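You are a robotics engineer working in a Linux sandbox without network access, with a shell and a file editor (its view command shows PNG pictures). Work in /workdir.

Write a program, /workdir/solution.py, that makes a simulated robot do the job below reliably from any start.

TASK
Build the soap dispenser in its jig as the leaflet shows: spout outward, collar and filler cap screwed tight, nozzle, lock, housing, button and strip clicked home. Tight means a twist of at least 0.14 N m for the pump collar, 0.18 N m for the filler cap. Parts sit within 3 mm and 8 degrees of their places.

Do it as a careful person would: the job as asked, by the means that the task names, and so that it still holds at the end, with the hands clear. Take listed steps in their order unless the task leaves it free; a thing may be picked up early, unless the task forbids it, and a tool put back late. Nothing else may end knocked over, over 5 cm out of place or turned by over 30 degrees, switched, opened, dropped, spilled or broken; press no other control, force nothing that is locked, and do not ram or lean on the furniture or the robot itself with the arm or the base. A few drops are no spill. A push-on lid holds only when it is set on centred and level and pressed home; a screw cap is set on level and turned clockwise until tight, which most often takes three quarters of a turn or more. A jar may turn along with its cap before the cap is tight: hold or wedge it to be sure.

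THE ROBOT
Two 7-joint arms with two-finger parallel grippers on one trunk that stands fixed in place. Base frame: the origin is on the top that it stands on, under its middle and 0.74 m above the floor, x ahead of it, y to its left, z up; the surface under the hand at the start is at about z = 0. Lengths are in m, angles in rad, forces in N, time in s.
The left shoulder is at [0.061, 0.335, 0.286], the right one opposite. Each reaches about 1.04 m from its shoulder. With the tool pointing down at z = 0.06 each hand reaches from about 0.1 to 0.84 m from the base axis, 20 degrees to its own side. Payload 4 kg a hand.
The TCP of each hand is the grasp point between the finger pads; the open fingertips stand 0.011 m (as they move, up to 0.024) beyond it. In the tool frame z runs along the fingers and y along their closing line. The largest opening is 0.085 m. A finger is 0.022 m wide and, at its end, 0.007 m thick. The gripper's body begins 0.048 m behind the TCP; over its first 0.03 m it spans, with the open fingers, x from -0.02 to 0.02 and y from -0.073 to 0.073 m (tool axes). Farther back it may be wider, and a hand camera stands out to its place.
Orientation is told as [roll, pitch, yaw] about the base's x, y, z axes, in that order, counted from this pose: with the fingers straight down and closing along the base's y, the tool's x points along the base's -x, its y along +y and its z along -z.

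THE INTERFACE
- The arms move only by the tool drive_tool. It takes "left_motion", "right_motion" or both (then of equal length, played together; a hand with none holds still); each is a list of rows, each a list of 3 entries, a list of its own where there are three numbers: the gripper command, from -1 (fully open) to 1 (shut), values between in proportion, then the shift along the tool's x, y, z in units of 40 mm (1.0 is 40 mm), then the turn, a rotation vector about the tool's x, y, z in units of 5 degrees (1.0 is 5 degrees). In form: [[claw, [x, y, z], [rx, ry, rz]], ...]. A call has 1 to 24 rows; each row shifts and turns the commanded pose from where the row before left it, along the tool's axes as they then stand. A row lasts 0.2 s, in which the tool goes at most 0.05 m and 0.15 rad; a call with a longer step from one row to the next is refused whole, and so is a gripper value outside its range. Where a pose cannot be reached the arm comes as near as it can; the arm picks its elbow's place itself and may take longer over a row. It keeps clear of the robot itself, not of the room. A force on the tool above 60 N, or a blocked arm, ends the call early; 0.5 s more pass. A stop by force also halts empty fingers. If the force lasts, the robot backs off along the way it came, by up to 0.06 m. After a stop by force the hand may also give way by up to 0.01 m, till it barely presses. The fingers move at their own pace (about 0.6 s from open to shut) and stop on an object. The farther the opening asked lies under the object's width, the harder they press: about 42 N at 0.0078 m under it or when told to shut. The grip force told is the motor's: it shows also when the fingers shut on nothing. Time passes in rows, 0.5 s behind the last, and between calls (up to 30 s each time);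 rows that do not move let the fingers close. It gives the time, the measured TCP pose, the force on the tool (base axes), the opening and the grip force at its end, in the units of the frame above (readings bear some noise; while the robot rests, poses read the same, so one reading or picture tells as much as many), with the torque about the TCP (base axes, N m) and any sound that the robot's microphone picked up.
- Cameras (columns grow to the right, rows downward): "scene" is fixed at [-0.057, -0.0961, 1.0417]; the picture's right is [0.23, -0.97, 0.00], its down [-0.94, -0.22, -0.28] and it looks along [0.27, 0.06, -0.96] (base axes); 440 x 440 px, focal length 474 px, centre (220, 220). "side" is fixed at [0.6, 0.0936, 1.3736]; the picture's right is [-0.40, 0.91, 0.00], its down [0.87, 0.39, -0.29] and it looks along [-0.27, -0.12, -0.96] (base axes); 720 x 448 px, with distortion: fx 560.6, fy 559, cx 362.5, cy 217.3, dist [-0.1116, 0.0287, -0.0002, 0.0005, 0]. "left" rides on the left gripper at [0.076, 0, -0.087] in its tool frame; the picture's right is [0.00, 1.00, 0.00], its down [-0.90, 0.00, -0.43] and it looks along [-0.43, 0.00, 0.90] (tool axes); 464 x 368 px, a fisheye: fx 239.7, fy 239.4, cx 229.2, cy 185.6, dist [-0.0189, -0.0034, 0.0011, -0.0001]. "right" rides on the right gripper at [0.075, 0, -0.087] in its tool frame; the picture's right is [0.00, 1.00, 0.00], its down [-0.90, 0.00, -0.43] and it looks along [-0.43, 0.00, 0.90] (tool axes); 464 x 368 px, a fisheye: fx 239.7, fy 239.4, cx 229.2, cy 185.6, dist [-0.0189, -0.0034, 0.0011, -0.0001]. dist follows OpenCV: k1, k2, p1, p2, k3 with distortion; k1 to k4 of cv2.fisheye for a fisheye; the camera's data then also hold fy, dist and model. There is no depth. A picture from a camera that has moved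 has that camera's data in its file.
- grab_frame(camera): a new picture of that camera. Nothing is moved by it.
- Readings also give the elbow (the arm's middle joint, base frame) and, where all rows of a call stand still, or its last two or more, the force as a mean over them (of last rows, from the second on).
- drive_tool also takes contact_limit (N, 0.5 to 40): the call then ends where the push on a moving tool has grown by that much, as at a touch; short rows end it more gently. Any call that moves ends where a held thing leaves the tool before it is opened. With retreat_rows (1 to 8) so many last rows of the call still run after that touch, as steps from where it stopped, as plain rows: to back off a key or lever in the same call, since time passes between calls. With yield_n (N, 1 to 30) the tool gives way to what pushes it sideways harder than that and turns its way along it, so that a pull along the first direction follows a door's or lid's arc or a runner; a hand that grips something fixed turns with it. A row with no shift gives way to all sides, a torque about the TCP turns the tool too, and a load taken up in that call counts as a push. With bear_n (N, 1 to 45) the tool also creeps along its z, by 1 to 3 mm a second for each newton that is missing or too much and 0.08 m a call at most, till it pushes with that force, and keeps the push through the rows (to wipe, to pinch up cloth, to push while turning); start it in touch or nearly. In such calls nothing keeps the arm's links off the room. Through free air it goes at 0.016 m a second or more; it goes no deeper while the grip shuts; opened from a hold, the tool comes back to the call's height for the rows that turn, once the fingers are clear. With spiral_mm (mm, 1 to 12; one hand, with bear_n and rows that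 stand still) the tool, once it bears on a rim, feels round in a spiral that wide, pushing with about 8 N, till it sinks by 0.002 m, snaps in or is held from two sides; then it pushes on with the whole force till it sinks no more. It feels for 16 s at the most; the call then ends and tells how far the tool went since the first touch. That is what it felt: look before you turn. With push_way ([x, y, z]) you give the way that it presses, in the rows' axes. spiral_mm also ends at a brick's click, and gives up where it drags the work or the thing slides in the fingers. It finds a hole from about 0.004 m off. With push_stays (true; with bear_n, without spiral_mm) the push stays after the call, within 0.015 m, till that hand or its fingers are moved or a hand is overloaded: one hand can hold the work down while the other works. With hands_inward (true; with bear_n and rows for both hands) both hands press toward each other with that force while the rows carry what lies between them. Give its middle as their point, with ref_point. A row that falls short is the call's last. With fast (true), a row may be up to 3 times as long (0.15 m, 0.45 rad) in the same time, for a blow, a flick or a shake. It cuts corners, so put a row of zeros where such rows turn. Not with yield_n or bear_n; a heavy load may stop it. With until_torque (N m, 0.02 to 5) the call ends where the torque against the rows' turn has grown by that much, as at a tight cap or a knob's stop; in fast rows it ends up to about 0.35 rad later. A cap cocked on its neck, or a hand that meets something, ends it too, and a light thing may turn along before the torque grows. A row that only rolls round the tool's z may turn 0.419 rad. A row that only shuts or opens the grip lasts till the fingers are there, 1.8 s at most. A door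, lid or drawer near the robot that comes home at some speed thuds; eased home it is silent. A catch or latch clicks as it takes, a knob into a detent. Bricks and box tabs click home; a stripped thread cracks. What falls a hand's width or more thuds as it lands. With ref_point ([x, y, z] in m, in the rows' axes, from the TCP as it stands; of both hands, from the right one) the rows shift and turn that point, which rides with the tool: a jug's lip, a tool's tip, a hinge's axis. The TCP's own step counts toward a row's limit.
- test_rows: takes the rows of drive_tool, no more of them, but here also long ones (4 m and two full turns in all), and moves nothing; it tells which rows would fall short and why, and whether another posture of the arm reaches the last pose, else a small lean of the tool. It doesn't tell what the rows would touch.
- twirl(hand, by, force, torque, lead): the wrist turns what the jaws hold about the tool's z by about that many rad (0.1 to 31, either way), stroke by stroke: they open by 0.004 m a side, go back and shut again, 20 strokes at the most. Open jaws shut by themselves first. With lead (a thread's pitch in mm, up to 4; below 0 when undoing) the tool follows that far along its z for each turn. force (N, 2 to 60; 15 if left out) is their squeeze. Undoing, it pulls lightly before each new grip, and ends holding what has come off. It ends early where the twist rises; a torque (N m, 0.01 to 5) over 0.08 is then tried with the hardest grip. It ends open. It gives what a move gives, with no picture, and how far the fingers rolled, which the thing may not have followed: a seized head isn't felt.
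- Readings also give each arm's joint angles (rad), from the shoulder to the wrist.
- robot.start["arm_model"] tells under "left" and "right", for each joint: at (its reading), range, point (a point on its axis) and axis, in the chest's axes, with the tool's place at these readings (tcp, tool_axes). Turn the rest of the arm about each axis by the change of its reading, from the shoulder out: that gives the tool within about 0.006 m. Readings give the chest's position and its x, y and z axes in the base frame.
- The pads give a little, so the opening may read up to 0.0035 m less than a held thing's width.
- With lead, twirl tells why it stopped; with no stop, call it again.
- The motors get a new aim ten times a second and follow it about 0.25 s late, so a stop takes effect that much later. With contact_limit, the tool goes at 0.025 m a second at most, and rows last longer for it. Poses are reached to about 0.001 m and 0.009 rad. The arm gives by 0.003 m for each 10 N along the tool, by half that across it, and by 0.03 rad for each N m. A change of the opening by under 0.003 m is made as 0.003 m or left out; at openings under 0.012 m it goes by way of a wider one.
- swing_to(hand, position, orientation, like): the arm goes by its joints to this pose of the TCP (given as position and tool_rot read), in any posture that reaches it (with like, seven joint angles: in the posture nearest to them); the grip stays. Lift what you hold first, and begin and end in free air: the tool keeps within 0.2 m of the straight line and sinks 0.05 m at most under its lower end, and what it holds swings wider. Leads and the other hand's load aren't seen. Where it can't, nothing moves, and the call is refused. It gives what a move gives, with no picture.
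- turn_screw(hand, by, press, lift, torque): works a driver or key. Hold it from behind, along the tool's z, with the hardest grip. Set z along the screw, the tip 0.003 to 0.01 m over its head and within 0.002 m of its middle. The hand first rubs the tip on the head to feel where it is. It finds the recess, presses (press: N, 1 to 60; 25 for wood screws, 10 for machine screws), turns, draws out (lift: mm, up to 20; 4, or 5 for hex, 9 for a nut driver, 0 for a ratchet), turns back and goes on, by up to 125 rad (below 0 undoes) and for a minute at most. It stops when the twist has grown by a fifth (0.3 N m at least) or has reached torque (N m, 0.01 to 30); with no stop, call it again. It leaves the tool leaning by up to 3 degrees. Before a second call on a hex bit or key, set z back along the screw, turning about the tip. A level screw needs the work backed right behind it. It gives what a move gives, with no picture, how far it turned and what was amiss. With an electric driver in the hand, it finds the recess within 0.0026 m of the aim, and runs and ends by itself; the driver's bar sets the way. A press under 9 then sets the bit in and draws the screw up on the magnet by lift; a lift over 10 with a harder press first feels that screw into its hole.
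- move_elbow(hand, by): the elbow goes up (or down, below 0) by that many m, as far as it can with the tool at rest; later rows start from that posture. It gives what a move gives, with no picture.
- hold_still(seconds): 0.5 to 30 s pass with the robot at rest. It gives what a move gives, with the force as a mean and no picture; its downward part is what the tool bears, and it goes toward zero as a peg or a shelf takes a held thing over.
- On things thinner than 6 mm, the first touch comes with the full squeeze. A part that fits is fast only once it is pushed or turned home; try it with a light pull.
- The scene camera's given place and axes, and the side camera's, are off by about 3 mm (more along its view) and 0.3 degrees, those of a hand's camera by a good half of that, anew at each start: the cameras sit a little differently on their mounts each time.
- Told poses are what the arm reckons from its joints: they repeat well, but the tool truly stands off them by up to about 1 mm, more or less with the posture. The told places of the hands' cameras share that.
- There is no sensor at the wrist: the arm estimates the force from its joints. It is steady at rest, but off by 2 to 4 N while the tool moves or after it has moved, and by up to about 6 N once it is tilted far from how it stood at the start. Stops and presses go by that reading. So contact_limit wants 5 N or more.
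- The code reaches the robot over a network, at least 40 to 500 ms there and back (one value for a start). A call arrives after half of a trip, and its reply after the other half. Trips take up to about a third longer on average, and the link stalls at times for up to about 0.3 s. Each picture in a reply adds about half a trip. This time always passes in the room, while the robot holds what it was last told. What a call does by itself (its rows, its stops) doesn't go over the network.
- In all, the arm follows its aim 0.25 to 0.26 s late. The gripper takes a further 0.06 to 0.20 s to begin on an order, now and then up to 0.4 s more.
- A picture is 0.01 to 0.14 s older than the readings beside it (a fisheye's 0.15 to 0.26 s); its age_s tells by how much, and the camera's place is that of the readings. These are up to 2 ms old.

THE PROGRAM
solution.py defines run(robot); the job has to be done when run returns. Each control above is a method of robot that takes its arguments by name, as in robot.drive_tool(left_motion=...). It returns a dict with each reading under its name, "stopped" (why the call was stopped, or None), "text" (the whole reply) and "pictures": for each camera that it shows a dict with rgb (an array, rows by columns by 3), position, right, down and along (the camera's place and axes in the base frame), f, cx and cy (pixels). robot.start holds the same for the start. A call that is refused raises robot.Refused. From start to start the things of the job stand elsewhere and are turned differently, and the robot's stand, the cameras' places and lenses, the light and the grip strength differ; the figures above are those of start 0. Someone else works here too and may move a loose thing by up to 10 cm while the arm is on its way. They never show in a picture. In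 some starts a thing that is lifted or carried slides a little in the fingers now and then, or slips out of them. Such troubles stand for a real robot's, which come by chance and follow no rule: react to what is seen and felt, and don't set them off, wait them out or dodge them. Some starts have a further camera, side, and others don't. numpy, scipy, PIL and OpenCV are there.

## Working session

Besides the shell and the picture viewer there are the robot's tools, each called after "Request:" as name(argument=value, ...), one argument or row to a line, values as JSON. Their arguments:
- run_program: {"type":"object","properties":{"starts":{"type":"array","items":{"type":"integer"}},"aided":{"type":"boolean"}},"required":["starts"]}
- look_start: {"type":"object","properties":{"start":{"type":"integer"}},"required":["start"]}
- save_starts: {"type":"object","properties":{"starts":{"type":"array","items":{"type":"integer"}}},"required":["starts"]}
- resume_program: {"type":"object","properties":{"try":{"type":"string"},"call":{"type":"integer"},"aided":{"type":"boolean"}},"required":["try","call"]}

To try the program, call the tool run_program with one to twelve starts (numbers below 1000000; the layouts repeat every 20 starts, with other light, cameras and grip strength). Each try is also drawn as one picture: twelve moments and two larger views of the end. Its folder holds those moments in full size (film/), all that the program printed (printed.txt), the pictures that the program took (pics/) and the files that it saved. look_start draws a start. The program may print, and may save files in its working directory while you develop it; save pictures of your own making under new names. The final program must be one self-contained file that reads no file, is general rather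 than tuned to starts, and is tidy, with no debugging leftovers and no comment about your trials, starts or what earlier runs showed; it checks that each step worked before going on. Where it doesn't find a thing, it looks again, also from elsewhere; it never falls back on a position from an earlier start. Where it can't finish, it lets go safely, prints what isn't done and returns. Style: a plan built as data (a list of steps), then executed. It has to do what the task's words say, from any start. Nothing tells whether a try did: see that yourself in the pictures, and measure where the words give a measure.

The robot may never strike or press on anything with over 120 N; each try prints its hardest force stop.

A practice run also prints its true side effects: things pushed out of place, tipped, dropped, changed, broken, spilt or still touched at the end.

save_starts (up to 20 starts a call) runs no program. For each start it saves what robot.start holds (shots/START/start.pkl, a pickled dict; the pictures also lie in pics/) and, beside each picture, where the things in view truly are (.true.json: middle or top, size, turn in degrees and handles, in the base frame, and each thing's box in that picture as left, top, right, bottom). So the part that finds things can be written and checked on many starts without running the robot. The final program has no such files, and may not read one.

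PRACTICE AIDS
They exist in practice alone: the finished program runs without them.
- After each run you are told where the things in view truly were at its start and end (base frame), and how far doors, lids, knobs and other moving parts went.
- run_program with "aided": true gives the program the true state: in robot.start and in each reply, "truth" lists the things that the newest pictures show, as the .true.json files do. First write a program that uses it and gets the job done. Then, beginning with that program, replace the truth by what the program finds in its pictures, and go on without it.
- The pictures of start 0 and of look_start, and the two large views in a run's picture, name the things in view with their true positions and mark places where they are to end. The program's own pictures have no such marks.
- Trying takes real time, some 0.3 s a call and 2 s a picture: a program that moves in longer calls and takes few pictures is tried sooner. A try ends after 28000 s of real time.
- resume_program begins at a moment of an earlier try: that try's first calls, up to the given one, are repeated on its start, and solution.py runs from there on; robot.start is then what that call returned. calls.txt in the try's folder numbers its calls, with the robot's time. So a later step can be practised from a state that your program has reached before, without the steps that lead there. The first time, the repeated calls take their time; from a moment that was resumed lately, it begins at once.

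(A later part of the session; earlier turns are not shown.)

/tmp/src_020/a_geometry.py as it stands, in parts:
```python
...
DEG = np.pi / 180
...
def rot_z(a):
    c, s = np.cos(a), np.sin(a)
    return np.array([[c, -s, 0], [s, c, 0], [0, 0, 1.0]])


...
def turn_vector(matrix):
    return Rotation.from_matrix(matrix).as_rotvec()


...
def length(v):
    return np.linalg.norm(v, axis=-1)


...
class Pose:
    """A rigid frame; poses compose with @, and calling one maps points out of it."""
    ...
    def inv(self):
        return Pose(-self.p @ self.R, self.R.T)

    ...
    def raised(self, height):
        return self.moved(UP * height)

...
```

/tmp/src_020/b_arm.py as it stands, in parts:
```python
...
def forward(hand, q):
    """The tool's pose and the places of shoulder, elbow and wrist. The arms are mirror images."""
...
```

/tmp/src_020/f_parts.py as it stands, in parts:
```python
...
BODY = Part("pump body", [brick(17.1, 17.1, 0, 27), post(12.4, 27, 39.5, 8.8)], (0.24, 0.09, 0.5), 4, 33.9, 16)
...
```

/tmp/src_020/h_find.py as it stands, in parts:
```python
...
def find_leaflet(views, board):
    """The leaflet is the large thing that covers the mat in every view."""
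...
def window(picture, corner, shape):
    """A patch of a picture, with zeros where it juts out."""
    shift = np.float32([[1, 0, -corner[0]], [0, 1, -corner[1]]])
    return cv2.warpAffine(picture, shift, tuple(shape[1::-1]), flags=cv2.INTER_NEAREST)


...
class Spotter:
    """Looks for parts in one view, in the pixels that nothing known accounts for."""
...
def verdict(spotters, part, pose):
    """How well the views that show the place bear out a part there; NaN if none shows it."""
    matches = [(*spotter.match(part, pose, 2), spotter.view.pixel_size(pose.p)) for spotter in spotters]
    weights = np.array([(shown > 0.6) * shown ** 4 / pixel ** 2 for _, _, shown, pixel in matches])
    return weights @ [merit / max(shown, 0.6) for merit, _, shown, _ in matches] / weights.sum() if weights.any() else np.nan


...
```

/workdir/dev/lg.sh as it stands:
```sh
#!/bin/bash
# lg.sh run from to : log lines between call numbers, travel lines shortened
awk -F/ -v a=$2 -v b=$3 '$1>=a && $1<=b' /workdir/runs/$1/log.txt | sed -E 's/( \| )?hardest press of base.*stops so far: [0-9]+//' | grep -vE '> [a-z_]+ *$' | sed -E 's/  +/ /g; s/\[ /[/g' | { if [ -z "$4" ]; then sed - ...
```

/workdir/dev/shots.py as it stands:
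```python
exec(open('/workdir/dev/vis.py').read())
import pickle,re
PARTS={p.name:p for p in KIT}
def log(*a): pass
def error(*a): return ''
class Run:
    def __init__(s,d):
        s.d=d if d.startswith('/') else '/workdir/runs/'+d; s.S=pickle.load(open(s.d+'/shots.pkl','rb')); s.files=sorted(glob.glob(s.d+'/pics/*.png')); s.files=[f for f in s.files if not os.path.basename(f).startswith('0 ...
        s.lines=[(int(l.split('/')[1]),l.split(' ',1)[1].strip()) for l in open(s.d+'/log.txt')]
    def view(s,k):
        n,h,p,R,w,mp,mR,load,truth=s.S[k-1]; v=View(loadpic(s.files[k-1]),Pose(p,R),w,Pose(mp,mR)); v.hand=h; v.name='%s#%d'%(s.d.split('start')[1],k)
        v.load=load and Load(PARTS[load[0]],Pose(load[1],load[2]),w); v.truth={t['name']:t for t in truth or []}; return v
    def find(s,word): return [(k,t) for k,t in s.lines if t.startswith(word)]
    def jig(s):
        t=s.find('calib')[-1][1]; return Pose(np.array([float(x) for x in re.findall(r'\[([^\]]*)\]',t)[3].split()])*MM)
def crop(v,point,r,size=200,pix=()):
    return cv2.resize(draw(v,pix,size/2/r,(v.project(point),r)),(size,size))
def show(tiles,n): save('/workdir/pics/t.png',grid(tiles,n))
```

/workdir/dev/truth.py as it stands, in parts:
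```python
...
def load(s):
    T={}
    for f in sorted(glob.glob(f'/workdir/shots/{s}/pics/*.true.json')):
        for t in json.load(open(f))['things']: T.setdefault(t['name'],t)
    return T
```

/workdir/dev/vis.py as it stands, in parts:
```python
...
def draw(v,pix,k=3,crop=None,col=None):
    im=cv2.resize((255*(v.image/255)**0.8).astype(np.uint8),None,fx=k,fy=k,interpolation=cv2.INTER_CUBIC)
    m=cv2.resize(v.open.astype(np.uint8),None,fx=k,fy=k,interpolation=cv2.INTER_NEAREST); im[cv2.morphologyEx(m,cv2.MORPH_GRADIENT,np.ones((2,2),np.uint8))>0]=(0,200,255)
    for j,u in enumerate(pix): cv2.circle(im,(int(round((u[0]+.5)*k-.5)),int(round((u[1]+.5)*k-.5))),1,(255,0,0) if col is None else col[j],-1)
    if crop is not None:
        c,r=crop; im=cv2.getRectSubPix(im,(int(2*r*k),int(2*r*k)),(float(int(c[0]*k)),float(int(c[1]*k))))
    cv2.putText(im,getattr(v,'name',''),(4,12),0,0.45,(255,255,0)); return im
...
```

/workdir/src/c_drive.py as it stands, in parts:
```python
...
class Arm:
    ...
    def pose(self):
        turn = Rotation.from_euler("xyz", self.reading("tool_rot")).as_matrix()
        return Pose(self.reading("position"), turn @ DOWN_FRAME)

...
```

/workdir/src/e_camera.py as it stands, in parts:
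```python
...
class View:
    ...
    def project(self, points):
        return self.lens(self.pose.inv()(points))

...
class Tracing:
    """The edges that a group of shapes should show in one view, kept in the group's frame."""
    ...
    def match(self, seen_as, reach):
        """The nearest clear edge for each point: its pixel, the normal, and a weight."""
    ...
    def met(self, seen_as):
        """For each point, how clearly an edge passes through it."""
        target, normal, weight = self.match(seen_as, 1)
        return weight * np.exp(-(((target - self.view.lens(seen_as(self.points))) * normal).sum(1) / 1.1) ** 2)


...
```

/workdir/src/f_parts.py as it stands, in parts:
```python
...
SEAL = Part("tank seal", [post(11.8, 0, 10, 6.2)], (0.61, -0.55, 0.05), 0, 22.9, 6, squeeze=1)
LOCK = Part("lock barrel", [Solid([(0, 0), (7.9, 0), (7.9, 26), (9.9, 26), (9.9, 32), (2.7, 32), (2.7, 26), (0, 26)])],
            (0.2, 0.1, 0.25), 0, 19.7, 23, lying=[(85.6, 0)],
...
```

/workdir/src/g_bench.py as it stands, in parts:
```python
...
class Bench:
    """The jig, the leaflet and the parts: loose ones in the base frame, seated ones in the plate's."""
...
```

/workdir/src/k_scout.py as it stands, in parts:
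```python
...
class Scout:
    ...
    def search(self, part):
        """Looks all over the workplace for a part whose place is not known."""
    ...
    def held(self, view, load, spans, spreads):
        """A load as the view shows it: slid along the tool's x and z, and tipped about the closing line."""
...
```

```bash
cd /workdir && cat > /tmp/sw2.py <<'E'
exec(open('/workdir/dev/shots.py').read())
def track(hand,q,goal):
    q=q.copy()
    for _ in range(30):
        P=forward(hand,q)[0]; e=np.r_[goal.p-P.p,0.3*turn_vector(goal.R@P.R.T)]
        J=np.stack([np.r_[(Q:=forward(hand,q+d)[0]).p-P.p,0.3*turn_vector(Q.R@P.R.T)]*1e5 for d in np.eye(7)*1e-5],1)
        q+=np.clip(np.linalg.lstsq(J,e,rcond=1e-3)[0],-.1,.1)
    return q
rows=[];seen=set()
for f in sorted(glob.glob('runs/02[23]_start*/log.txt')):
    L=open(f).read().split('\n')
    for i,l in enumerate(L):
        if ' travel ' in l and 'swing' in l:
            a=re.findall(r'\[([^\]]*)\]',l); g,q0,q1=[np.array(x.split(),float) for x in a]; w=l.split(); hand=w[2]; z0=float(w[6])
            key=(hand,*np.round(q0,1),*np.round(q1,1))
            if key in seen: continue
            seen.add(key)
            bad='NO WAY' in L[i+1] or 'leant' in L[i+1]
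            odd=abs(q1[2])>0.1 or q1[5]<0.3 or abs(q1[4])>0.8 or abs(q0[4])>0.8
            if not(bad or odd or i%10==0): continue
            P=forward(hand,q0)[0]; q0=track(hand,q0,P.raised(z0-P.p[2]))
            pts=np.array([forward(hand,q)[0].p for q in np.linspace(q0,q1,21)])
            d=pts[-1]-pts[0]; s=np.clip((pts-pts[0])@d/(d@d+1e-9),0,1); dev=length(pts-pts[0]-s[:,None]*d).max(); sag=min(pts[0,2],pts[-1,2])-pts[:,2].min()
            rows.append((bad,dev,sag,odd,f[9:16],q0,q1))
for r in rows:
    if r[0]: print('BAD %.3f %.3f'%r[1:3],*r[4:])
ok=[r for r in rows if not r[0]]; print(len(ok))
for r in sorted(ok,key=lambda r:-r[2])[:8]+sorted(ok,key=lambda r:-r[1])[:4]: print('ok  %.3f %.3f'%r[1:3],*r[4:])
print(np.percentile([r[2] for r in ok if not r[3]],[50,90,99,100]))
E
python3 /tmp/sw2.py
```

```text
BAD 0.106 0.082 start13 [-0.35  0.79 -1.09  2.37  0.58 -0.04  0.59] [ 0.3   0.51  0.    2.21 -0.96  0.88 -0.54]
BAD 0.020 0.014 start13 [ 1.05  0.53  0.77  2.43 -0.09  0.86 -2.53] [-0.37  0.73 -0.53  1.82  0.26  1.31  2.83]
BAD 0.069 0.056 start14 [-0.36  0.94  0.1   1.07 -0.46  1.63 -0.6 ] [ 1.05  0.69  0.56  2.22  0.58  0.93 -2.57]
BAD 0.055 0.000 start14 [ 0.66 -0.02 -0.12  1.8   0.    1.35  0.79] [ 0.99  0.83  0.48  2.23  0.6   0.82 -2.69]
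BAD 0.042 0.042 start15 [ 0.66  0.66 -0.02  1.94 -0.03  1.33 -0.05] [-1.14  0.74 -1.15  2.42 -0.1   0.44  1.74]
BAD 0.069 0.068 start16 [ 0.31  0.86 -0.22  1.2  -0.22  1.08 -1.51] [ 0.13  1.04  0.84  2.34 -1.21  1.78 -2.85]
BAD 0.095 0.000 start16 [ 0.68 -0.02 -0.09  1.81 -0.    1.36  0.79] [ 0.12  1.08  0.81  2.34 -1.23  1.77 -2.82]
BAD 0.055 0.000 start16 [ 0.68 -0.02 -0.09  1.81 -0.    1.36  0.79] [ 0.66  1.08 -0.81  2.17  1.03  1.76  2.82]
BAD 0.076 0.000 start16 [ 0.39  0.29 -0.02  1.53  0.    1.31 -0.41] [ 0.12  1.08  0.81  2.34 -1.23  1.77 -2.82]
BAD 0.094 0.000 start16 [ 0.61 -0.02 -0.17  1.81 -0.    1.36  0.79] [ 0.12  1.08  0.81  2.34 -1.23  1.77 -2.82]
BAD 0.054 0.000 start16 [ 0.61 -0.02 -0.17  1.8   0.    1.35  0.79] [ 0.66  1.08 -0.81  2.17  1.03  1.76  2.82]
BAD 0.054 0.000 start16 [ 0.61 -0.02 -0.17  1.8   0.    1.36  0.8 ] [ 0.64  1.08 -0.81  2.23  1.04  1.74  2.78]
BAD 0.080 0.078 start19 [ 0.4   1.14 -0.29  0.7  -0.32  1.47  1.86] [ 1.19  1.3  -0.    0.5   0.87  1.53  1.3 ]
BAD 0.083 0.036 start19 [ 1.31  0.45 -0.06  2.35  0.81  0.83  0.41] [-0.23  0.87 -0.46  1.86 -0.26  1.25  2.58]
BAD 0.011 0.005 start57 [ 0.34  0.49  0.17  2.26 -2.01  0.37  2.4 ] [-0.23  0.7  -0.    2.09 -1.1   1.01 -0.41]
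BAD 0.165 0.000 start57 [ 0.35  0.49  0.18  2.26 -1.98  0.37  2.37] [ 0.79 -0.02 -0.    1.81 -0.    1.36  0.79]
BAD 0.120 0.053 start57 [ 0.32  0.45  0.14  2.24 -1.87  0.34  2.26] [ 1.    0.72  0.55  2.33 -0.32 -0.58  2.78]
BAD 0.158 0.000 start57 [ 0.32  0.45  0.14  2.24 -1.87  0.34  2.26] [ 0.79 -0.02 -0.    1.81 -0.    1.36  0.79]
BAD 0.144 0.000 start57 [ 0.32  0.45  0.14  2.24 -1.87  0.34  2.26] [ 0.23  0.1   0.    1.68 -0.    1.36 -0.23]
BAD 0.221 0.000 start57 [ 0.32  0.45  0.14  2.24 -1.87  0.34  2.26] [ 0.79 -0.5  -0.    2.12 -0.    1.52 -0.79]
BAD 0.158 0.000 start57 [ 0.32  0.45  0.14  2.24 -1.87  0.34  2.26] [ 1.33  0.05  0.    1.73 -0.    1.36 -1.33]
BAD 0.108 0.000 start57 [ 0.32  0.45  0.14  2.24 -1.87  0.34  2.26] [ 0.76  0.38  0.    1.31 -0.    1.45 -0.76]
BAD 0.165 0.000 start57 [ 0.32  0.45  0.14  2.24 -1.87  0.34  2.26] [-0.19  0.28  0.    1.13 -0.    1.73  1.76]
BAD 0.168 0.060 start6/ [ 0.8   0.14 -0.19  2.11  0.51  1.32  0.68] [ 0.73  0.61  1.41  2.36 -1.8   1.33  2.27]
BAD 0.054 0.011 start6/ [ 0.78 -0.02 -0.    1.81 -0.    1.35  0.79] [-0.26  0.76  0.    2.47  0.74 -1.03  0.08]
BAD 0.034 0.010 start6/ [-0.77  0.75 -1.01  2.03  0.64  0.3   0.34] [ 0.79 -0.02 -0.    1.81 -0.    1.36  0.79]
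BAD 0.040 0.000 start9/ [-0.2   0.28 -0.01  1.13 -0.    1.73  1.75] [ 1.53 -0.27  1.    2.48  0.31  0.83  2.64]
BAD 0.033 0.000 start9/ [ 0.56 -0.02 -0.22  1.8   0.    1.34  0.8 ] [ 1.53 -0.27  1.    2.48  0.31  0.83  2.64]
BAD 0.028 0.000 start9/ [ 0.56 -0.02 -0.22  1.8   0.    1.34  0.8 ] [ 1.37 -0.29  0.84  2.43  0.27  0.93  2.68]
BAD 0.022 0.019 start9/ [-1.61 -0.09 -1.12  2.2  -0.2   1.41  2.94] [ 2.27  0.27  1.54  2.23  0.09  1.41 -2.53]
BAD 0.016 0.016 start9/ [ 1.54  0.53  0.77  2.46 -0.05  0.83 -2.52] [ 0.68  0.88 -0.97  1.84  0.62  1.49  2.74]
110
ok  0.130 0.107 start6/ [ 1.14  0.42 -0.05  2.44 -0.02  0.9  -0.04] [ 1.26  0.94  0.92  2.39 -0.57 -0.37 -0.69]
ok  0.118 0.103 start6/ [1.35 0.97 0.13 0.99 0.14 1.44 0.76] [ 1.05  0.87  0.    2.16  0.   -1.04 -0.  ]
ok  0.137 0.098 start57 [-0.49  0.98 -0.    1.22 -0.68  1.41 -0.81] [-0.25  0.56 -0.    2.4   0.32 -0.61 -0.08]
ok  0.108 0.095 start8/ [ 0.32  0.28 -0.05  2.31  0.54  0.27  2.27] [-1.16  1.05 -0.83  2.11 -0.4   0.83  2.36]
ok  0.109 0.093 start9/ [ 1.31  0.74 -0.03  1.42  0.07  1.32  0.1 ] [ 1.13  0.84 -0.    2.1  -0.09 -0.95  0.02]
ok  0.125 0.092 start15 [-0.57  0.45  0.1   2.34 -1.08  0.75 -0.49] [ 0.71  0.77  0.52  2.45 -0.6  -0.74 -0.36]
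ok  0.089 0.089 start8/ [-1.49  0.59 -1.37  1.87 -0.58  1.36  1.87] [ 0.07 -0.01 -0.    1.57 -0.    1.58  1.5 ]
ok  0.080 0.078 start14 [ 0.48  0.24 -0.19  1.76  0.61  1.43  1.01] [ 1.83  0.55  1.57  2.12  0.31  0.46 -1.19]
ok  0.206 0.000 start25 [-0.19  0.28  0.01  1.13 -0.01  1.73  1.77] [ 1.94 -0.19  0.    2.45  0.    0.88 -2.2 ]
ok  0.186 0.000 start6/ [ 1.24  0.63 -0.46  1.65  0.34  0.94 -0.22] [-0.19  0.28  0.    1.13 -0.    1.73  1.76]
ok  0.163 0.000 start8/ [ 0.63  0.83 -0.94  1.62  1.06  0.84  2.23] [-0.19  0.28  0.    1.13 -0.    1.73  1.76]
ok  0.160 0.000 start8/ [-0.2   0.28  0.    1.13 -0.    1.73  1.76] [ 2.81 -0.27  1.04  2.48  0.32  0.83  2.45]
[0.   0.01 0.08 0.09]
```

```bash
cd /workdir && cat > /tmp/v2.py <<'E'
exec(open('/workdir/dev/shots.py').read())
tiles=[]
for d in sorted(glob.glob('/workdir/runs/023_start*')):
    r=Run(d)
    for k,t in r.find('inspect lock'):
        if 'tilt 0/' not in t: continue
        v=r.view(k); tr=v.truth.get('lock barrel'); im=crop(v,np.array(tr['centre']),36,160); cv2.putText(im,t[20:25],(2,155),0,0.45,(255,255,0),1); tiles.append(im)
        v=r.view(k+1); tr=v.truth.get('lock barrel')
        if tr: tiles.append(crop(v,np.array(tr['centre']),50,160))
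        else: tiles.append(tiles[-1]*0)
show(tiles,8)
E
python3 /tmp/v2.py && echo ok
```

```text
ok
```

View /workdir/pics/t.png

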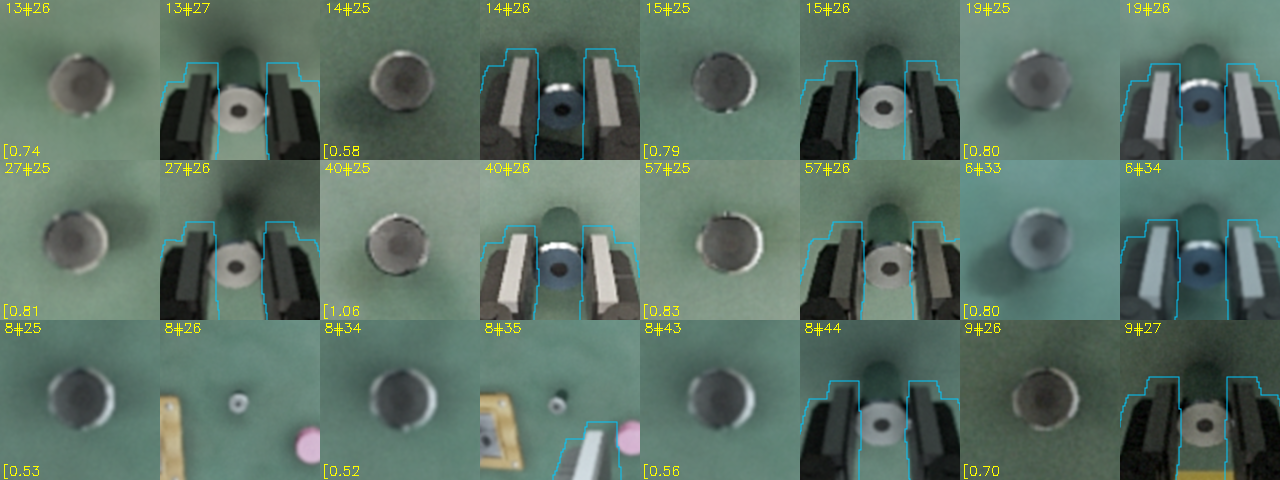

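```bash
cd /workdir && W=130 dev/lg.sh 023_start6 365 502 | grep -vE "travel|^[0-9/]+ +[0-9]+:" | head -24; cat > /tmp/v3.py <<'E'
exec(open('/workdir/dev/shots.py').read())
r=Run('023_start6'); b=Bench(); b.board=b.plate=r.jig()
views=[r.view(k) for k in range(67,75)]
b.leaflet=find_leaflet([r.view(k) for k in range(1,9)],b.board); print(b.leaflet.p,b.leaflet.yaw/DEG)
T={}
for v in views: T.update(v.truth)
sp=[Spotter(v,b) for v in views]
t=T['pump body']; P=Pose(np.array(t['centre'])*[1,1,0],rot_z(t['yaw']*DEG))
for s in sp: m=s.match(BODY,P,2); print(s.view.name,m[0],m[2])
print(verdict(sp,BODY,P))
show([crop(s.view,P.p,60,160) for s in sp]+[cv2.resize(np.dstack([np.uint8(127+127*window(s.marks,s.view.project(P.p).astype(int)-60,(120,120)))]*3),(160,160)) for s in sp],8)
E
python3 /tmp/v3.py
```

```text
365/58/882 inspect soap nozzle [1.26 1.03 0.74 0.72 0.46 0.41] ERR [-0.5 -0.2 0.2] tilt 90/90 yaw 1
365/58/882 pick soap nozzle left moving [0.082 0.25 0.027] 115.9315 35.0 0.0424
371/58/904 width 0.0264 0.0264 17.5 [-0.408 0.229 0.036]
393/59/945 inspect soap nozzle [1.41 0.78 0.76 0.51 0.23 0.06] ERR [-0.3 -0.4 -0.5] tilt 0/0 yaw 0
393/59/945 pick soap nozzle left [0.532 0.294 0.036] 106.2518 0.0 0.0308
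398/59/953 width 0.0149 0.0148 30.9 [0.427 0.049 -0.096]
398/59/953 before ERR [0.1 -0.3 -0.5] tilt 0/0 yaw 0
400/60/954 held [-0.169 0.025 0.81 -0. ] sup 0.4624 60 spread [0.334 0.102 0.417 0.001]
407/61/964 slide [0.576 0.356 0.231 0.221 0.208 0.188 0.167 0.135 0.108 0.083 0.051 0.034 0.037 0.056 0.068]
407/61/964 beside 0.0 0.576 ERR [0.1 -0.2 -0.4] tilt 0/0 yaw 0
407/61/964 plate [-0.2 -1.11 0.17] 0.0598 sup 0.6397 658 spread [0.11 0.03 0.12 1.19]
413/62/971 plate [0.327 -0.299 0.578] -0.099 sup 0.6218 1186 spread [0.027 0.022 0.063 0.479]
413/62/971 again [0.639 -0.3 0. ] pose [0.038 -0.138 0.689] ERR [-0.2 -0.5 -0.8] tilt 0/0 yaw 0
422/62/984 > drive_tool heard: snap
429/63/992 in place [-0.249 0.327 -0. ] -0.8252 sup 0.7563 39 ERR [-0.5 -0.7 -0.5] tilt 1/0 yaw 1
438/65/1038 inspect soap tank [0.967 0.882] ERR [0. 4. -0.3] tilt 0/0 yaw -0
438/65/1038 pick soap tank right moving [0.34 -0.358 0.041] 67.7557 35.0 0.0659
444/65/1062 width 0.0499 0.0499 17.6 [0.069 -0.269 0.259]
501/75/1187 inspect pump body [0.628] ERR [-275.7 132.7 -0.3] tilt 0/0 yaw 14
501/75/1187 pick pump body right [0.084 0.147 0.039] -71.8746 0.0 0.0499
[ 0.43 -0.05  0.01] 3.032199380924623
6#67 0.7585630495801331 0.9506346967559943
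6#68 0.8064353961258477 0.9692513368983957
6#69 0.8485535712561857 1.0
6#70 0.7500158067853816 0.949944382647386
6#71 0.6065365334895542 0.9339477726574501
6#72 0.42164479684022266 0.6307922272047832
6#73 0.8353531386553301 1.0
6#74 0.683286774856899 0.9565727699530516
0.7915855509581348
```

View /workdir/pics/t.png

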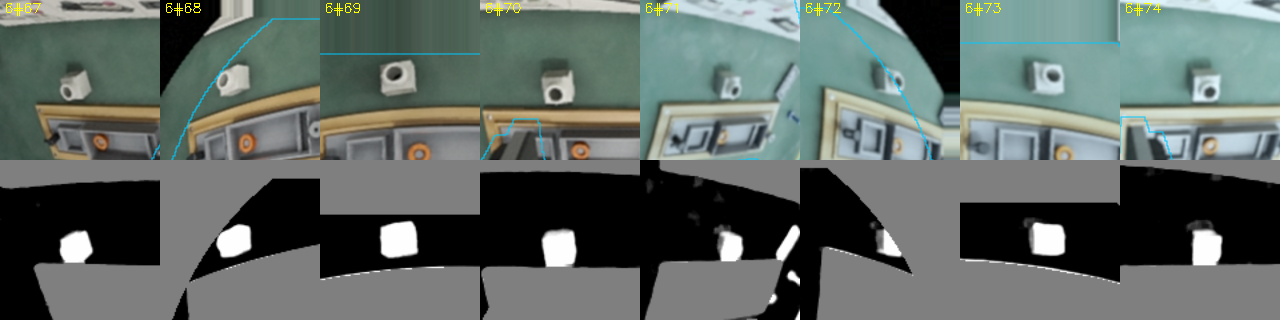

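```bash
cd /workdir && cat > dev/merits.py <<'E'
import re,glob,sys,numpy as np,collections
np.set_printoptions(suppress=True,precision=2,linewidth=200)
I=collections.defaultdict(list); H=collections.defaultdict(list); B=collections.defaultdict(list); P=collections.defaultdict(list)
for d in sys.argv[1:]:
    name=None
    for l in open(d+'/log.txt'):
        tag=d.split('/')[-1].replace('_start',':')+'#'+l.split('/')[1]
        m=re.search(r'inspect \w+ (\w+) \[([^\]]*)\].*? ERR \[([^\]]*)\] tilt (\d+)/(\d+) yaw (\S+)',l)
        if m:
            name=m[1]+('-L' if int(m[5])>45 else ''); e=np.array(m[3].split(),float); I[name].append((float(m[2].split()[0]),np.hypot(*e[:2]),abs(float(m[6])),tag))
        m=re.search(r'held .* sup (\S+)',l)
        if m: H[name].append(float(m[1]))
        m=re.search(r'beside (\S+) (\S+) ERR \[([^\]]*)\] tilt (\d+)/(\d+) yaw (\S+)',l)
        if m: e=np.array(m[3].split(),float); B[name].append((float(m[2]),np.hypot(*e[:2]),tag,float(m[1]),e[2],m[4],m[6]))
for n,v in I.items():
    a=np.array([x[:3] for x in v]); print('%-9s n%3d merit'%(n,len(v)),np.percentile(a[:,0],[0,10,50]),'err',np.percentile(a[:,1],[50,90,100]),'yaw %.0f'%a[:,2].max(),'held',np.percentile(H[n],[0,10,50]) if H[n] else '', 'beside',np.percentile([b[0] for b in B[n]],[0,10,50]) if B[n] else '',np.percentile([b[1] for b in B[n]],[50,90,100]) if B[n] else '')
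    o=['%s m%.2f e%.1f y%.0f'%(x[3],*x[:3]) for x in v if x[1]>3.2 or x[2]>4 or x[0]<0.9]
    if o and n!='barrel': print('     ','; '.join(o[:6]))
    o=['%s s%.2f e%.1f slide %.0f dz %.1f t%s y%s'%(b[2],b[0],b[1],b[3]*1000,b[4],b[5],b[6]) for b in B[n] if b[1]>2.5 or b[3]>0.002 or abs(b[4])>2 or int(b[5])>4 or abs(int(b[6]))>4]
    if o: print('   B ','; '.join(o))
E
python3 dev/merits.py runs/02[23]_start*
```

```text
seal      n 15 merit [1.16 1.17 1.23] err [1.22 2.31 3.13] yaw 0 held [0.43 0.46 0.53] beside [0.31 0.46 0.58] [1.03 1.93 2.33]
barrel-L  n 24 merit [1.02 1.2  1.27] err [1.4  2.53 3.96] yaw 0 held  beside  
      023:57#24 m1.20 e4.0 y0
barrel    n 14 merit [0.53 0.54 0.8 ] err [1.36 2.8  6.71] yaw 0 held [0.17 0.32 0.4 ] beside [0.27 0.53 0.58] [1.31 2.36 5.23]
   B  023:14#27 s0.27 e5.2 slide 2 dz 0.3 t2 y-0
nozzle-L  n 21 merit [1.04 1.24 1.32] err [0.64 1.14 1.51] yaw 4 held  beside  
nozzle    n 13 merit [0.89 1.07 1.5 ] err [ 0.71  1.52 69.65] yaw 113 held [0.24 0.47 0.59] beside [0.17 0.36 0.6 ] [0.7  1.4  2.45]
      023:15#33 m0.98 e1.6 y9; 023:6#56 m0.89 e69.6 y113
   B  023:15#35 s0.34 e2.5 slide 1 dz 1.5 t0 y-11; 023:9#35 s0.17 e1.4 slide 0 dz -0.3 t0 y-18
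body      n 17 merit [0.62 0.64 1.28] err [  0.98 308.05 311.56] yaw 19 held [0.51 0.54 0.58] beside [0.37 0.49 0.61] [0.89 1.36 1.39]
      023:6#75 m0.63 e306.0 y14; 023:6#76 m0.67 e307.1 y19; 023:6#77 m0.64 e306.7 y15; 023:6#78 m0.66 e309.4 y16; 023:6#79 m0.62 e311.6 y2
valve     n 14 merit [1.19 1.24 1.4 ] err [0.97 1.6  2.57] yaw 0 held [0.36 0.37 0.49] beside [0.35 0.46 0.49] [0.94 1.82 2.36]
spring    n 12 merit [1.18 1.25 1.34] err [0.79 2.22 2.56] yaw 0 held [0.51 0.54 0.6 ] beside [0.53 0.55 0.62] [0.89 1.82 2.47]
piston    n 11 merit [1.25 1.25 1.37] err [0.71 1.53 1.88] yaw 0 held [0.44 0.45 0.6 ] beside [0.49 0.52 0.6 ] [0.67 1.51 1.7 ]
collar    n 52 merit [1.09 1.3  1.42] err [0.72 2.4  2.51] yaw 0 held [0.69 0.7  0.78] beside [0.53 0.62 0.69] [0.7  1.33 1.43]
housing   n 12 merit [0.97 1.09 1.21] err [0.96 1.4  1.7 ] yaw 1 held [0.5  0.52 0.69] beside [0.51 0.53 0.65] [0.84 1.14 1.24]
button    n 14 merit [1.1  1.16 1.23] err [0.85 1.49 2.2 ] yaw 0 held [0.55 0.56 0.62] beside [0.46 0.48 0.53] [0.44 0.77 1.25]
tank      n 14 merit [0.97 1.16 1.24] err [1.53 2.68 4.  ] yaw 1 held [0.55 0.56 0.58] beside [0.27 0.31 0.37] [1.39 2.57 3.18]
      023:6#65 m0.97 e4.0 y0
   B  023:13#84 s0.37 e1.4 slide 0 dz 2.7 t1 y-1; 023:14#84 s0.27 e2.6 slide 5 dz -0.9 t0 y-0; 023:19#83 s0.33 e3.2 slide 2 dz -0.9 t0 y0
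strip     n 15 merit [1.41 1.56 1.67] err [1.63 2.01 2.33] yaw 1 held [0.62 0.63 0.74] beside [0.37 0.43 0.59] [1.3  2.4  2.51]
   B  023:15#89 s0.48 e2.0 slide 3 dz -0.5 t0 y-0; 023:40#99 s0.65 e2.5 slide 0 dz -0.5 t0 y-0
sieve     n 12 merit [1.15 1.15 1.2 ] err [0.9  1.57 2.42] yaw 0 held [0.39 0.42 0.47] beside [0.36 0.43 0.51] [0.82 1.2  1.5 ]
cap       n 12 merit [1.23 1.29 1.38] err [0.86 1.73 1.9 ] yaw 0 held [0.6  0.64 0.77] beside [0.54 0.66 0.73] [0.83 1.56 1.84]
```

```bash
cd /workdir && cat > /tmp/h.py <<'E'
import pickle,sys,numpy as np
np.set_printoptions(suppress=True,precision=1,linewidth=200)
H=pickle.load(open('runs/%s/held.pkl'%sys.argv[1],'rb'))
for n,t,c,h,name,p,R,w,f,lp,lR,q,gf,tr in H:
    if int(sys.argv[2])<=n<=int(sys.argv[3]):
        print(n,'%.1f'%t,c,name,p*1000,'yaw %.0f'%np.degrees(np.arctan2(-R[0,1],R[1,1])),'w %.1f gf %.1f'%(w*1000,gf),f,tr and ((np.array(tr['centre'])-p)@R*1000,tr['yaw'],tr['tilt']))
E
python3 /tmp/h.py 023_start9 216 230; python3 /tmp/h.py 023_start5 163 167; grep -B1 -A12 "TROUBLE" runs/023_start27/log.txt | grep -E "TROUBLE|inspect|width|>" | cut -c1-150 | head -8;  grep -B2 -A12 "TROUBLE" runs/023_start40/log.txt | grep -E "TROUBLE|inspect|width|>" | cut -c1-150 | head; cat dev/slides.py | head -20
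```

```text
217 438.8 hold_still soap nozzle [322.9 230.1  36.4] yaw 12 w 14.8 gf 30.6 [-0.7  1.1  0.1] (array([-6.4,  0.6, 23.4]), -166.0, 0)
219 440.3 drive_tool soap nozzle [322.9 230.7  56.6] yaw 12 w 14.8 gf 31.0 [ 0.  -0.2 -1. ] (array([-6.3,  0. , 24.6]), -166.0, 0)
220 441.9 drive_tool soap nozzle [322.3 231.  150.3] yaw 12 w 14.8 gf 30.8 [ 0.3 -0.2 -3. ] (array([-6.3,  1.7, 24.3]), -150.0, 0)
221 446.7 swing_to soap nozzle [412.2 182.8 149.6] yaw 90 w 14.8 gf 31.0 [ 0.7  0.2 -2.4] (array([-6.2,  2.2, 23.6]), -72.0, 0)
222 448.0 drive_tool soap nozzle [412.1 182.7  80.1] yaw 90 w 14.8 gf 30.8 [ 1.2 -1.3 -0.7] (array([-6.3,  2.1, 24.1]), -72.0, 0)
223 449.1 hold_still soap nozzle [412.  182.7  80.1] yaw 90 w 14.8 gf 31.2 [ 1.8 -0.9 -0.5] (array([-6.3,  2. , 24.1]), -72.0, 0)
226 450.5 drive_tool soap nozzle [412.8 183.   85.2] yaw 90 w 14.8 gf 30.9 [ 1.6 -0.7 -1.3] (array([-6. ,  1.8, 24.2]), -72.0, 0)
227 451.9 drive_tool soap nozzle [315.  142.5  85.3] yaw 90 w 14.8 gf 30.6 [ 0.6  0.5 -1.5] (array([-6.5,  2. , 24.3]), -72.0, 0)
228 452.8 drive_tool soap nozzle [314.6 142.7  65.7] yaw 90 w 14.8 gf 31.0 [ 1.1 -0.3 -0.6] (array([-6.3,  1.5, 23.7]), -72.0, 0)
229 453.9 hold_still soap nozzle [315.  142.7  66.2] yaw 90 w 14.8 gf 30.8 [ 1.2 -0.3 -0.7] (array([-6.3,  2. , 24.2]), -72.0, 0)
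164 355.5 drive_tool front strip [  93.9 -139.1   37.5] yaw 77 w 72.1 gf 18.6 [ 0.2 -0.6 -1.2] (array([-0.1, -0.1, 12.5]), -13.0, 0)
165 357.3 drive_tool front strip [  94.1 -138.9  130.7] yaw 77 w 68.3 gf 0.1 [0.7 0.7 0.1] (array([  1.1,   1.1, 123.7]), -13.0, 0)
302/45/584    > drive_tool stopped in row 3 (left hand): the held thing left the tool; the commanded pose is now the measured one
302/45/584 TROUBLE check valve it slipped in the fingers
340/54/663 inspect check valve [1.44] ERR [ 0.9 -0.1 -1.2] tilt 0/0 yaw -0
345/54/671    width 0.0 0.0081 26.7 [-0.364  0.52  -0.386]
347/54/675 TROUBLE check valve the fingers did not close on it as expected
354/55/682 inspect check valve [1.59] ERR [ 0.4 -0.2 -1.3] tilt 0/0 yaw 0
359/56/693 inspect check valve [1.38] ERR [ 1.   0.3 -1.2] tilt 0/0 yaw -0
364/56/701    width 0.0081 0.0081 33.8 [ 0.147 -0.213 -0.386]
433/63/823    > drive_tool stopped in row 1 (left hand): the held thing left the tool; the commanded pose is now the measured one
433/63/823 TROUBLE pump collar it slipped in the fingers
"""Changes of the true place of a held part in the tool frame."""
import pickle,glob,sys,numpy as np
np.set_printoptions(suppress=True,precision=1,linewidth=200)
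for d in sys.argv[1:]:
    H=pickle.load(open(d+'/held.pkl','rb')); last=None; out=[]; n=0
    for c,t,ctl,hand,name,p,R,w,F,lp,lR,*_,tr in H:
        if tr is None: continue
        q=(np.array(tr['centre'])-p)@R*1000; n+=1
        if last and last[0]==name and c-last[1]<4:
            dq=q-last[2]
            if np.abs(dq).max()>1.9 or abs(w-last[3])>0.001: out.append('%d/%.0f %s +%.0fs z%.0f d%s tilt %s>%s w %.1f>%.1f F%.0f'%(c,t,name.split()[1],t-t0,p[2]*1000,dq,last[4],tr['tilt'],last[3]*1000,w*1000,F[2]))
        else: t0=t
        last=(name,c,q,w,tr['tilt'])
    print(d[5:],n,len(H)); print(*['   '+o for o in out[:14]],sep='\n')
```

```bash
cd /workdir && cat > dev/slides.py <<'E'
"""Changes of the true place of a held part in the tool frame, in free air."""
import pickle,glob,sys,numpy as np
np.set_printoptions(suppress=True,precision=1,linewidth=200)
for d in sys.argv[1:]:
    H=pickle.load(open(d+'/held.pkl','rb')); last=None; out=[]
    for c,t,ctl,hand,name,p,R,w,F,lp,lR,*_,tr in H:
        if tr is None: continue
        q=(np.array(tr['centre'])-p)@R*1000; yaw=tr['yaw']-np.degrees(np.arctan2(-R[0,1],R[1,1])); up=R[2,2]<-0.99
        if last and last[0]==name and c-last[1]<5:
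            dq=q-last[2]; dy=(yaw-last[5]+180)%360-180; lev=up and last[6]
            if F[2]<4 and last[7]<4 and (np.abs(dq).max()>2.6 or abs(w-last[3])>0.001 or (lev and (abs(tr['tilt']-last[4])>2 or (abs(dy)>4 and tr['tilt']<20)))): out.append('%d %s +%.0fs z%.0f d%s tilt %s>%s dyaw %.0f w %.1f>%.1f'%(c,name.split()[1],t-t0,p[2]*1000,dq,last[4],tr['tilt'],dy,last[3]*1000,w*1000))
        else: t0=t
        last=(name,c,q,w,tr['tilt'],yaw,up,F[2])
    if out: print(d[5:],*['\n   '+o for o in out[:8]])
E
python3 dev/slides.py runs/02[023]_start* 2>&1 | head -70
```

```text
020_start10 
   88 seal +17s z47 d[-0.2 -0.  -0.7] tilt 1>1 dyaw -0 w 22.3>23.6
020_start11 
   89 seal +17s z48 d[-0.9 -0.4 -0.1] tilt 1>6 dyaw 1 w 22.3>22.3 
   373 piston +10s z131 d[-0.6 -0.4 -0.8] tilt 0>0 dyaw 13 w 8.0>8.0 
   403 collar +2s z46 d[-0.1  2.3 14. ] tilt 0>24 dyaw 28 w 34.0>33.1 
   405 collar +3s z52 d[ 0.3  0.7 11.2] tilt 24>0 dyaw -2 w 33.1>23.7
020_start12 
   414 housing +2s z74 d[-1.  -0.  20.5] tilt 0>0 dyaw 0 w 58.0>47.6
020_start13 
   133 barrel +7s z114 d[0.9 2.8 0.8] tilt 86>1 dyaw -60 w 19.5>19.5 
   164 barrel +7s z115 d[-59.2 -10.   70.5] tilt 0>75 dyaw 131 w 19.5>9.0 
   521 housing +5s z116 d[-0.1 -1.   6.8] tilt 0>0 dyaw -0 w 57.9>57.9 
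   578 housing +76s z90 d[32.7  0.  25.1] tilt 0>90 dyaw -43 w 57.9>48.3
020_start3 
   73 seal +1s z100 d[-27.9   0.8  41. ] tilt 0>0 dyaw -0 w 21.6>21.6 
   74 seal +4s z100 d[  18.3 -131.7   14.4] tilt 0>0 dyaw 45 w 21.6>21.6 
   75 seal +5s z42 d[ 33.2  -0.3 -47.8] tilt 0>0 dyaw -0 w 21.6>21.6 
   143 seal +18s z48 d[ 0.9 -0.1  0. ] tilt 2>9 dyaw 1 w 22.9>22.9
020_start5 
   135 barrel +6s z114 d[-2.9 -8.4 58.5] tilt 1>90 dyaw 98 w 19.6>8.8
020_start8 
   74 seal +1s z51 d[-0.2 -0.4 20.2] tilt 0>0 dyaw 0 w 22.3>22.3 
   76 seal +3s z101 d[-0.1  0.3 49.9] tilt 0>0 dyaw 0 w 22.3>22.3 
   77 seal +5s z100 d[-62.2 121.8   0.1] tilt 0>0 dyaw -0 w 22.3>22.3 
   81 seal +8s z101 d[-70.4  -0.2   0.6] tilt 0>0 dyaw -0 w 22.3>22.3 
   82 seal +9s z58 d[  0.1   0.5 -43.1] tilt 0>0 dyaw 0 w 22.3>22.3 
   86 seal +13s z54 d[-0.1 -0.1 -3.7] tilt 0>0 dyaw 0 w 22.3>22.3 
   88 seal +15s z48 d[ 0.1 -0.  -4. ] tilt 0>0 dyaw 0 w 22.3>22.3
020_start9 
   90 seal +15s z49 d[-0.4  0.1  0.3] tilt 0>3 dyaw 0 w 22.4>22.4 
   433 nozzle +349s z330 d[-130.2  198.   290.3] tilt 53>165 dyaw 79 w 26.4>23.1 
   639 spring +2s z60 d[-0.4  0.6 20.8] tilt 0>0 dyaw 0 w 13.6>13.6 
   641 spring +3s z101 d[ 0.5 -0.5 41. ] tilt 0>0 dyaw -0 w 13.6>13.6 
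   642 spring +5s z100 d[ 82.8 128.9   0.1] tilt 0>0 dyaw 0 w 13.6>13.6 
   646 spring +7s z115 d[ 0.3 -0.2 14.8] tilt 0>0 dyaw -0 w 13.6>13.6 
   647 spring +8s z115 d[-71.3  -2.   -0.3] tilt 0>0 dyaw 0 w 13.6>13.6 
   648 spring +9s z98 d[ -0.1   0.7 -16.7] tilt 0>0 dyaw 0 w 13.6>13.6
023_start13 
   629 tank +13s z170 d[ 2.5 -0.2  3.5] tilt 0>1 dyaw -0 w 49.9>49.9
023_start27 
   302 valve +2s z60 d[-0.2  0.2 19.9] tilt 1>0 dyaw 3 w 8.1>0.0
023_start40 
   93 seal +23s z50 d[0.2 0.  0.7] tilt 0>3 dyaw -1 w 22.0>22.0 
   431 collar +2s z46 d[ 0.6  9.6 20.3] tilt 0>0 dyaw 2 w 33.1>29.9 
   433 collar +3s z49 d[-0.   0.7  3.1] tilt 0>0 dyaw -0 w 29.9>23.8
023_start5 
   165 strip +2s z131 d[  1.2   1.2 111.2] tilt 0>0 dyaw -0 w 72.1>68.3
023_start57 
   93 seal +15s z48 d[ 0.  -0.1  0.7] tilt 2>7 dyaw 2 w 22.8>22.4
023_start6 
   237 barrel +15s z79 d[ 0.4  0.4 -1.2] tilt 1>1 dyaw -13 w 19.6>19.2 
   345 nozzle +163s z190 d[ 51.7  -9.6 148. ] tilt 54>142 dyaw 22 w 26.4>42.0 
   346 nozzle +178s z115 d[-74.7  28.7 -52.3] tilt 142>90 dyaw -68 w 42.0>42.0 
   347 nozzle +179s z89 d[ 13.8   0.  -21.9] tilt 90>90 dyaw 0 w 42.0>42.0 
   348 nozzle +182s z35 d[ 31.    0.2 -44.8] tilt 90>90 dyaw -0 w 42.0>42.0 
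   349 nozzle +184s z35 d[-0.  -0.1  0.1] tilt 90>90 dyaw 0 w 42.0>23.2
023_start9 
   220 nozzle +3s z150 d[ 0.   1.7 -0.3] tilt 0>0 dyaw 16 w 14.8>14.8
```

```bash
cd /workdir && cat > /tmp/v4.py <<'E'
exec(open('/workdir/dev/shots.py').read())
tiles=[]
for d,k,rad in [('023_start14',83,110),('023_start14',84,110),('023_start14',85,110),('023_start15',88,90),('023_start15',89,90),('023_start15',33,40),('023_start15',34,50),('023_start9',36,50)]:
    r=Run(d); v=r.view(k)
    if v.load is None: tiles.append(crop(v,np.array(v.truth['soap nozzle']['centre']),rad,300)); continue
    w=r.view(k+1); load=w.load if w.load and k in(83,88,34) else v.load
    P=v.tool@load.pose; t=Tracing(v,P,[(load.part.shape,Pose())],spacing=3.0); m=t.met(v.pose.inv()@P)
    im=draw(v,v.project(P(t.points)),150/rad,(v.project(P(load.part.shape.middle)),rad),[(int(255*(1-x)),int(255*x),0) for x in m]); tiles.append(cv2.resize(im,(300,300)))
show(tiles,4)
E
python3 /tmp/v4.py && echo ok
```

```text
ok
```

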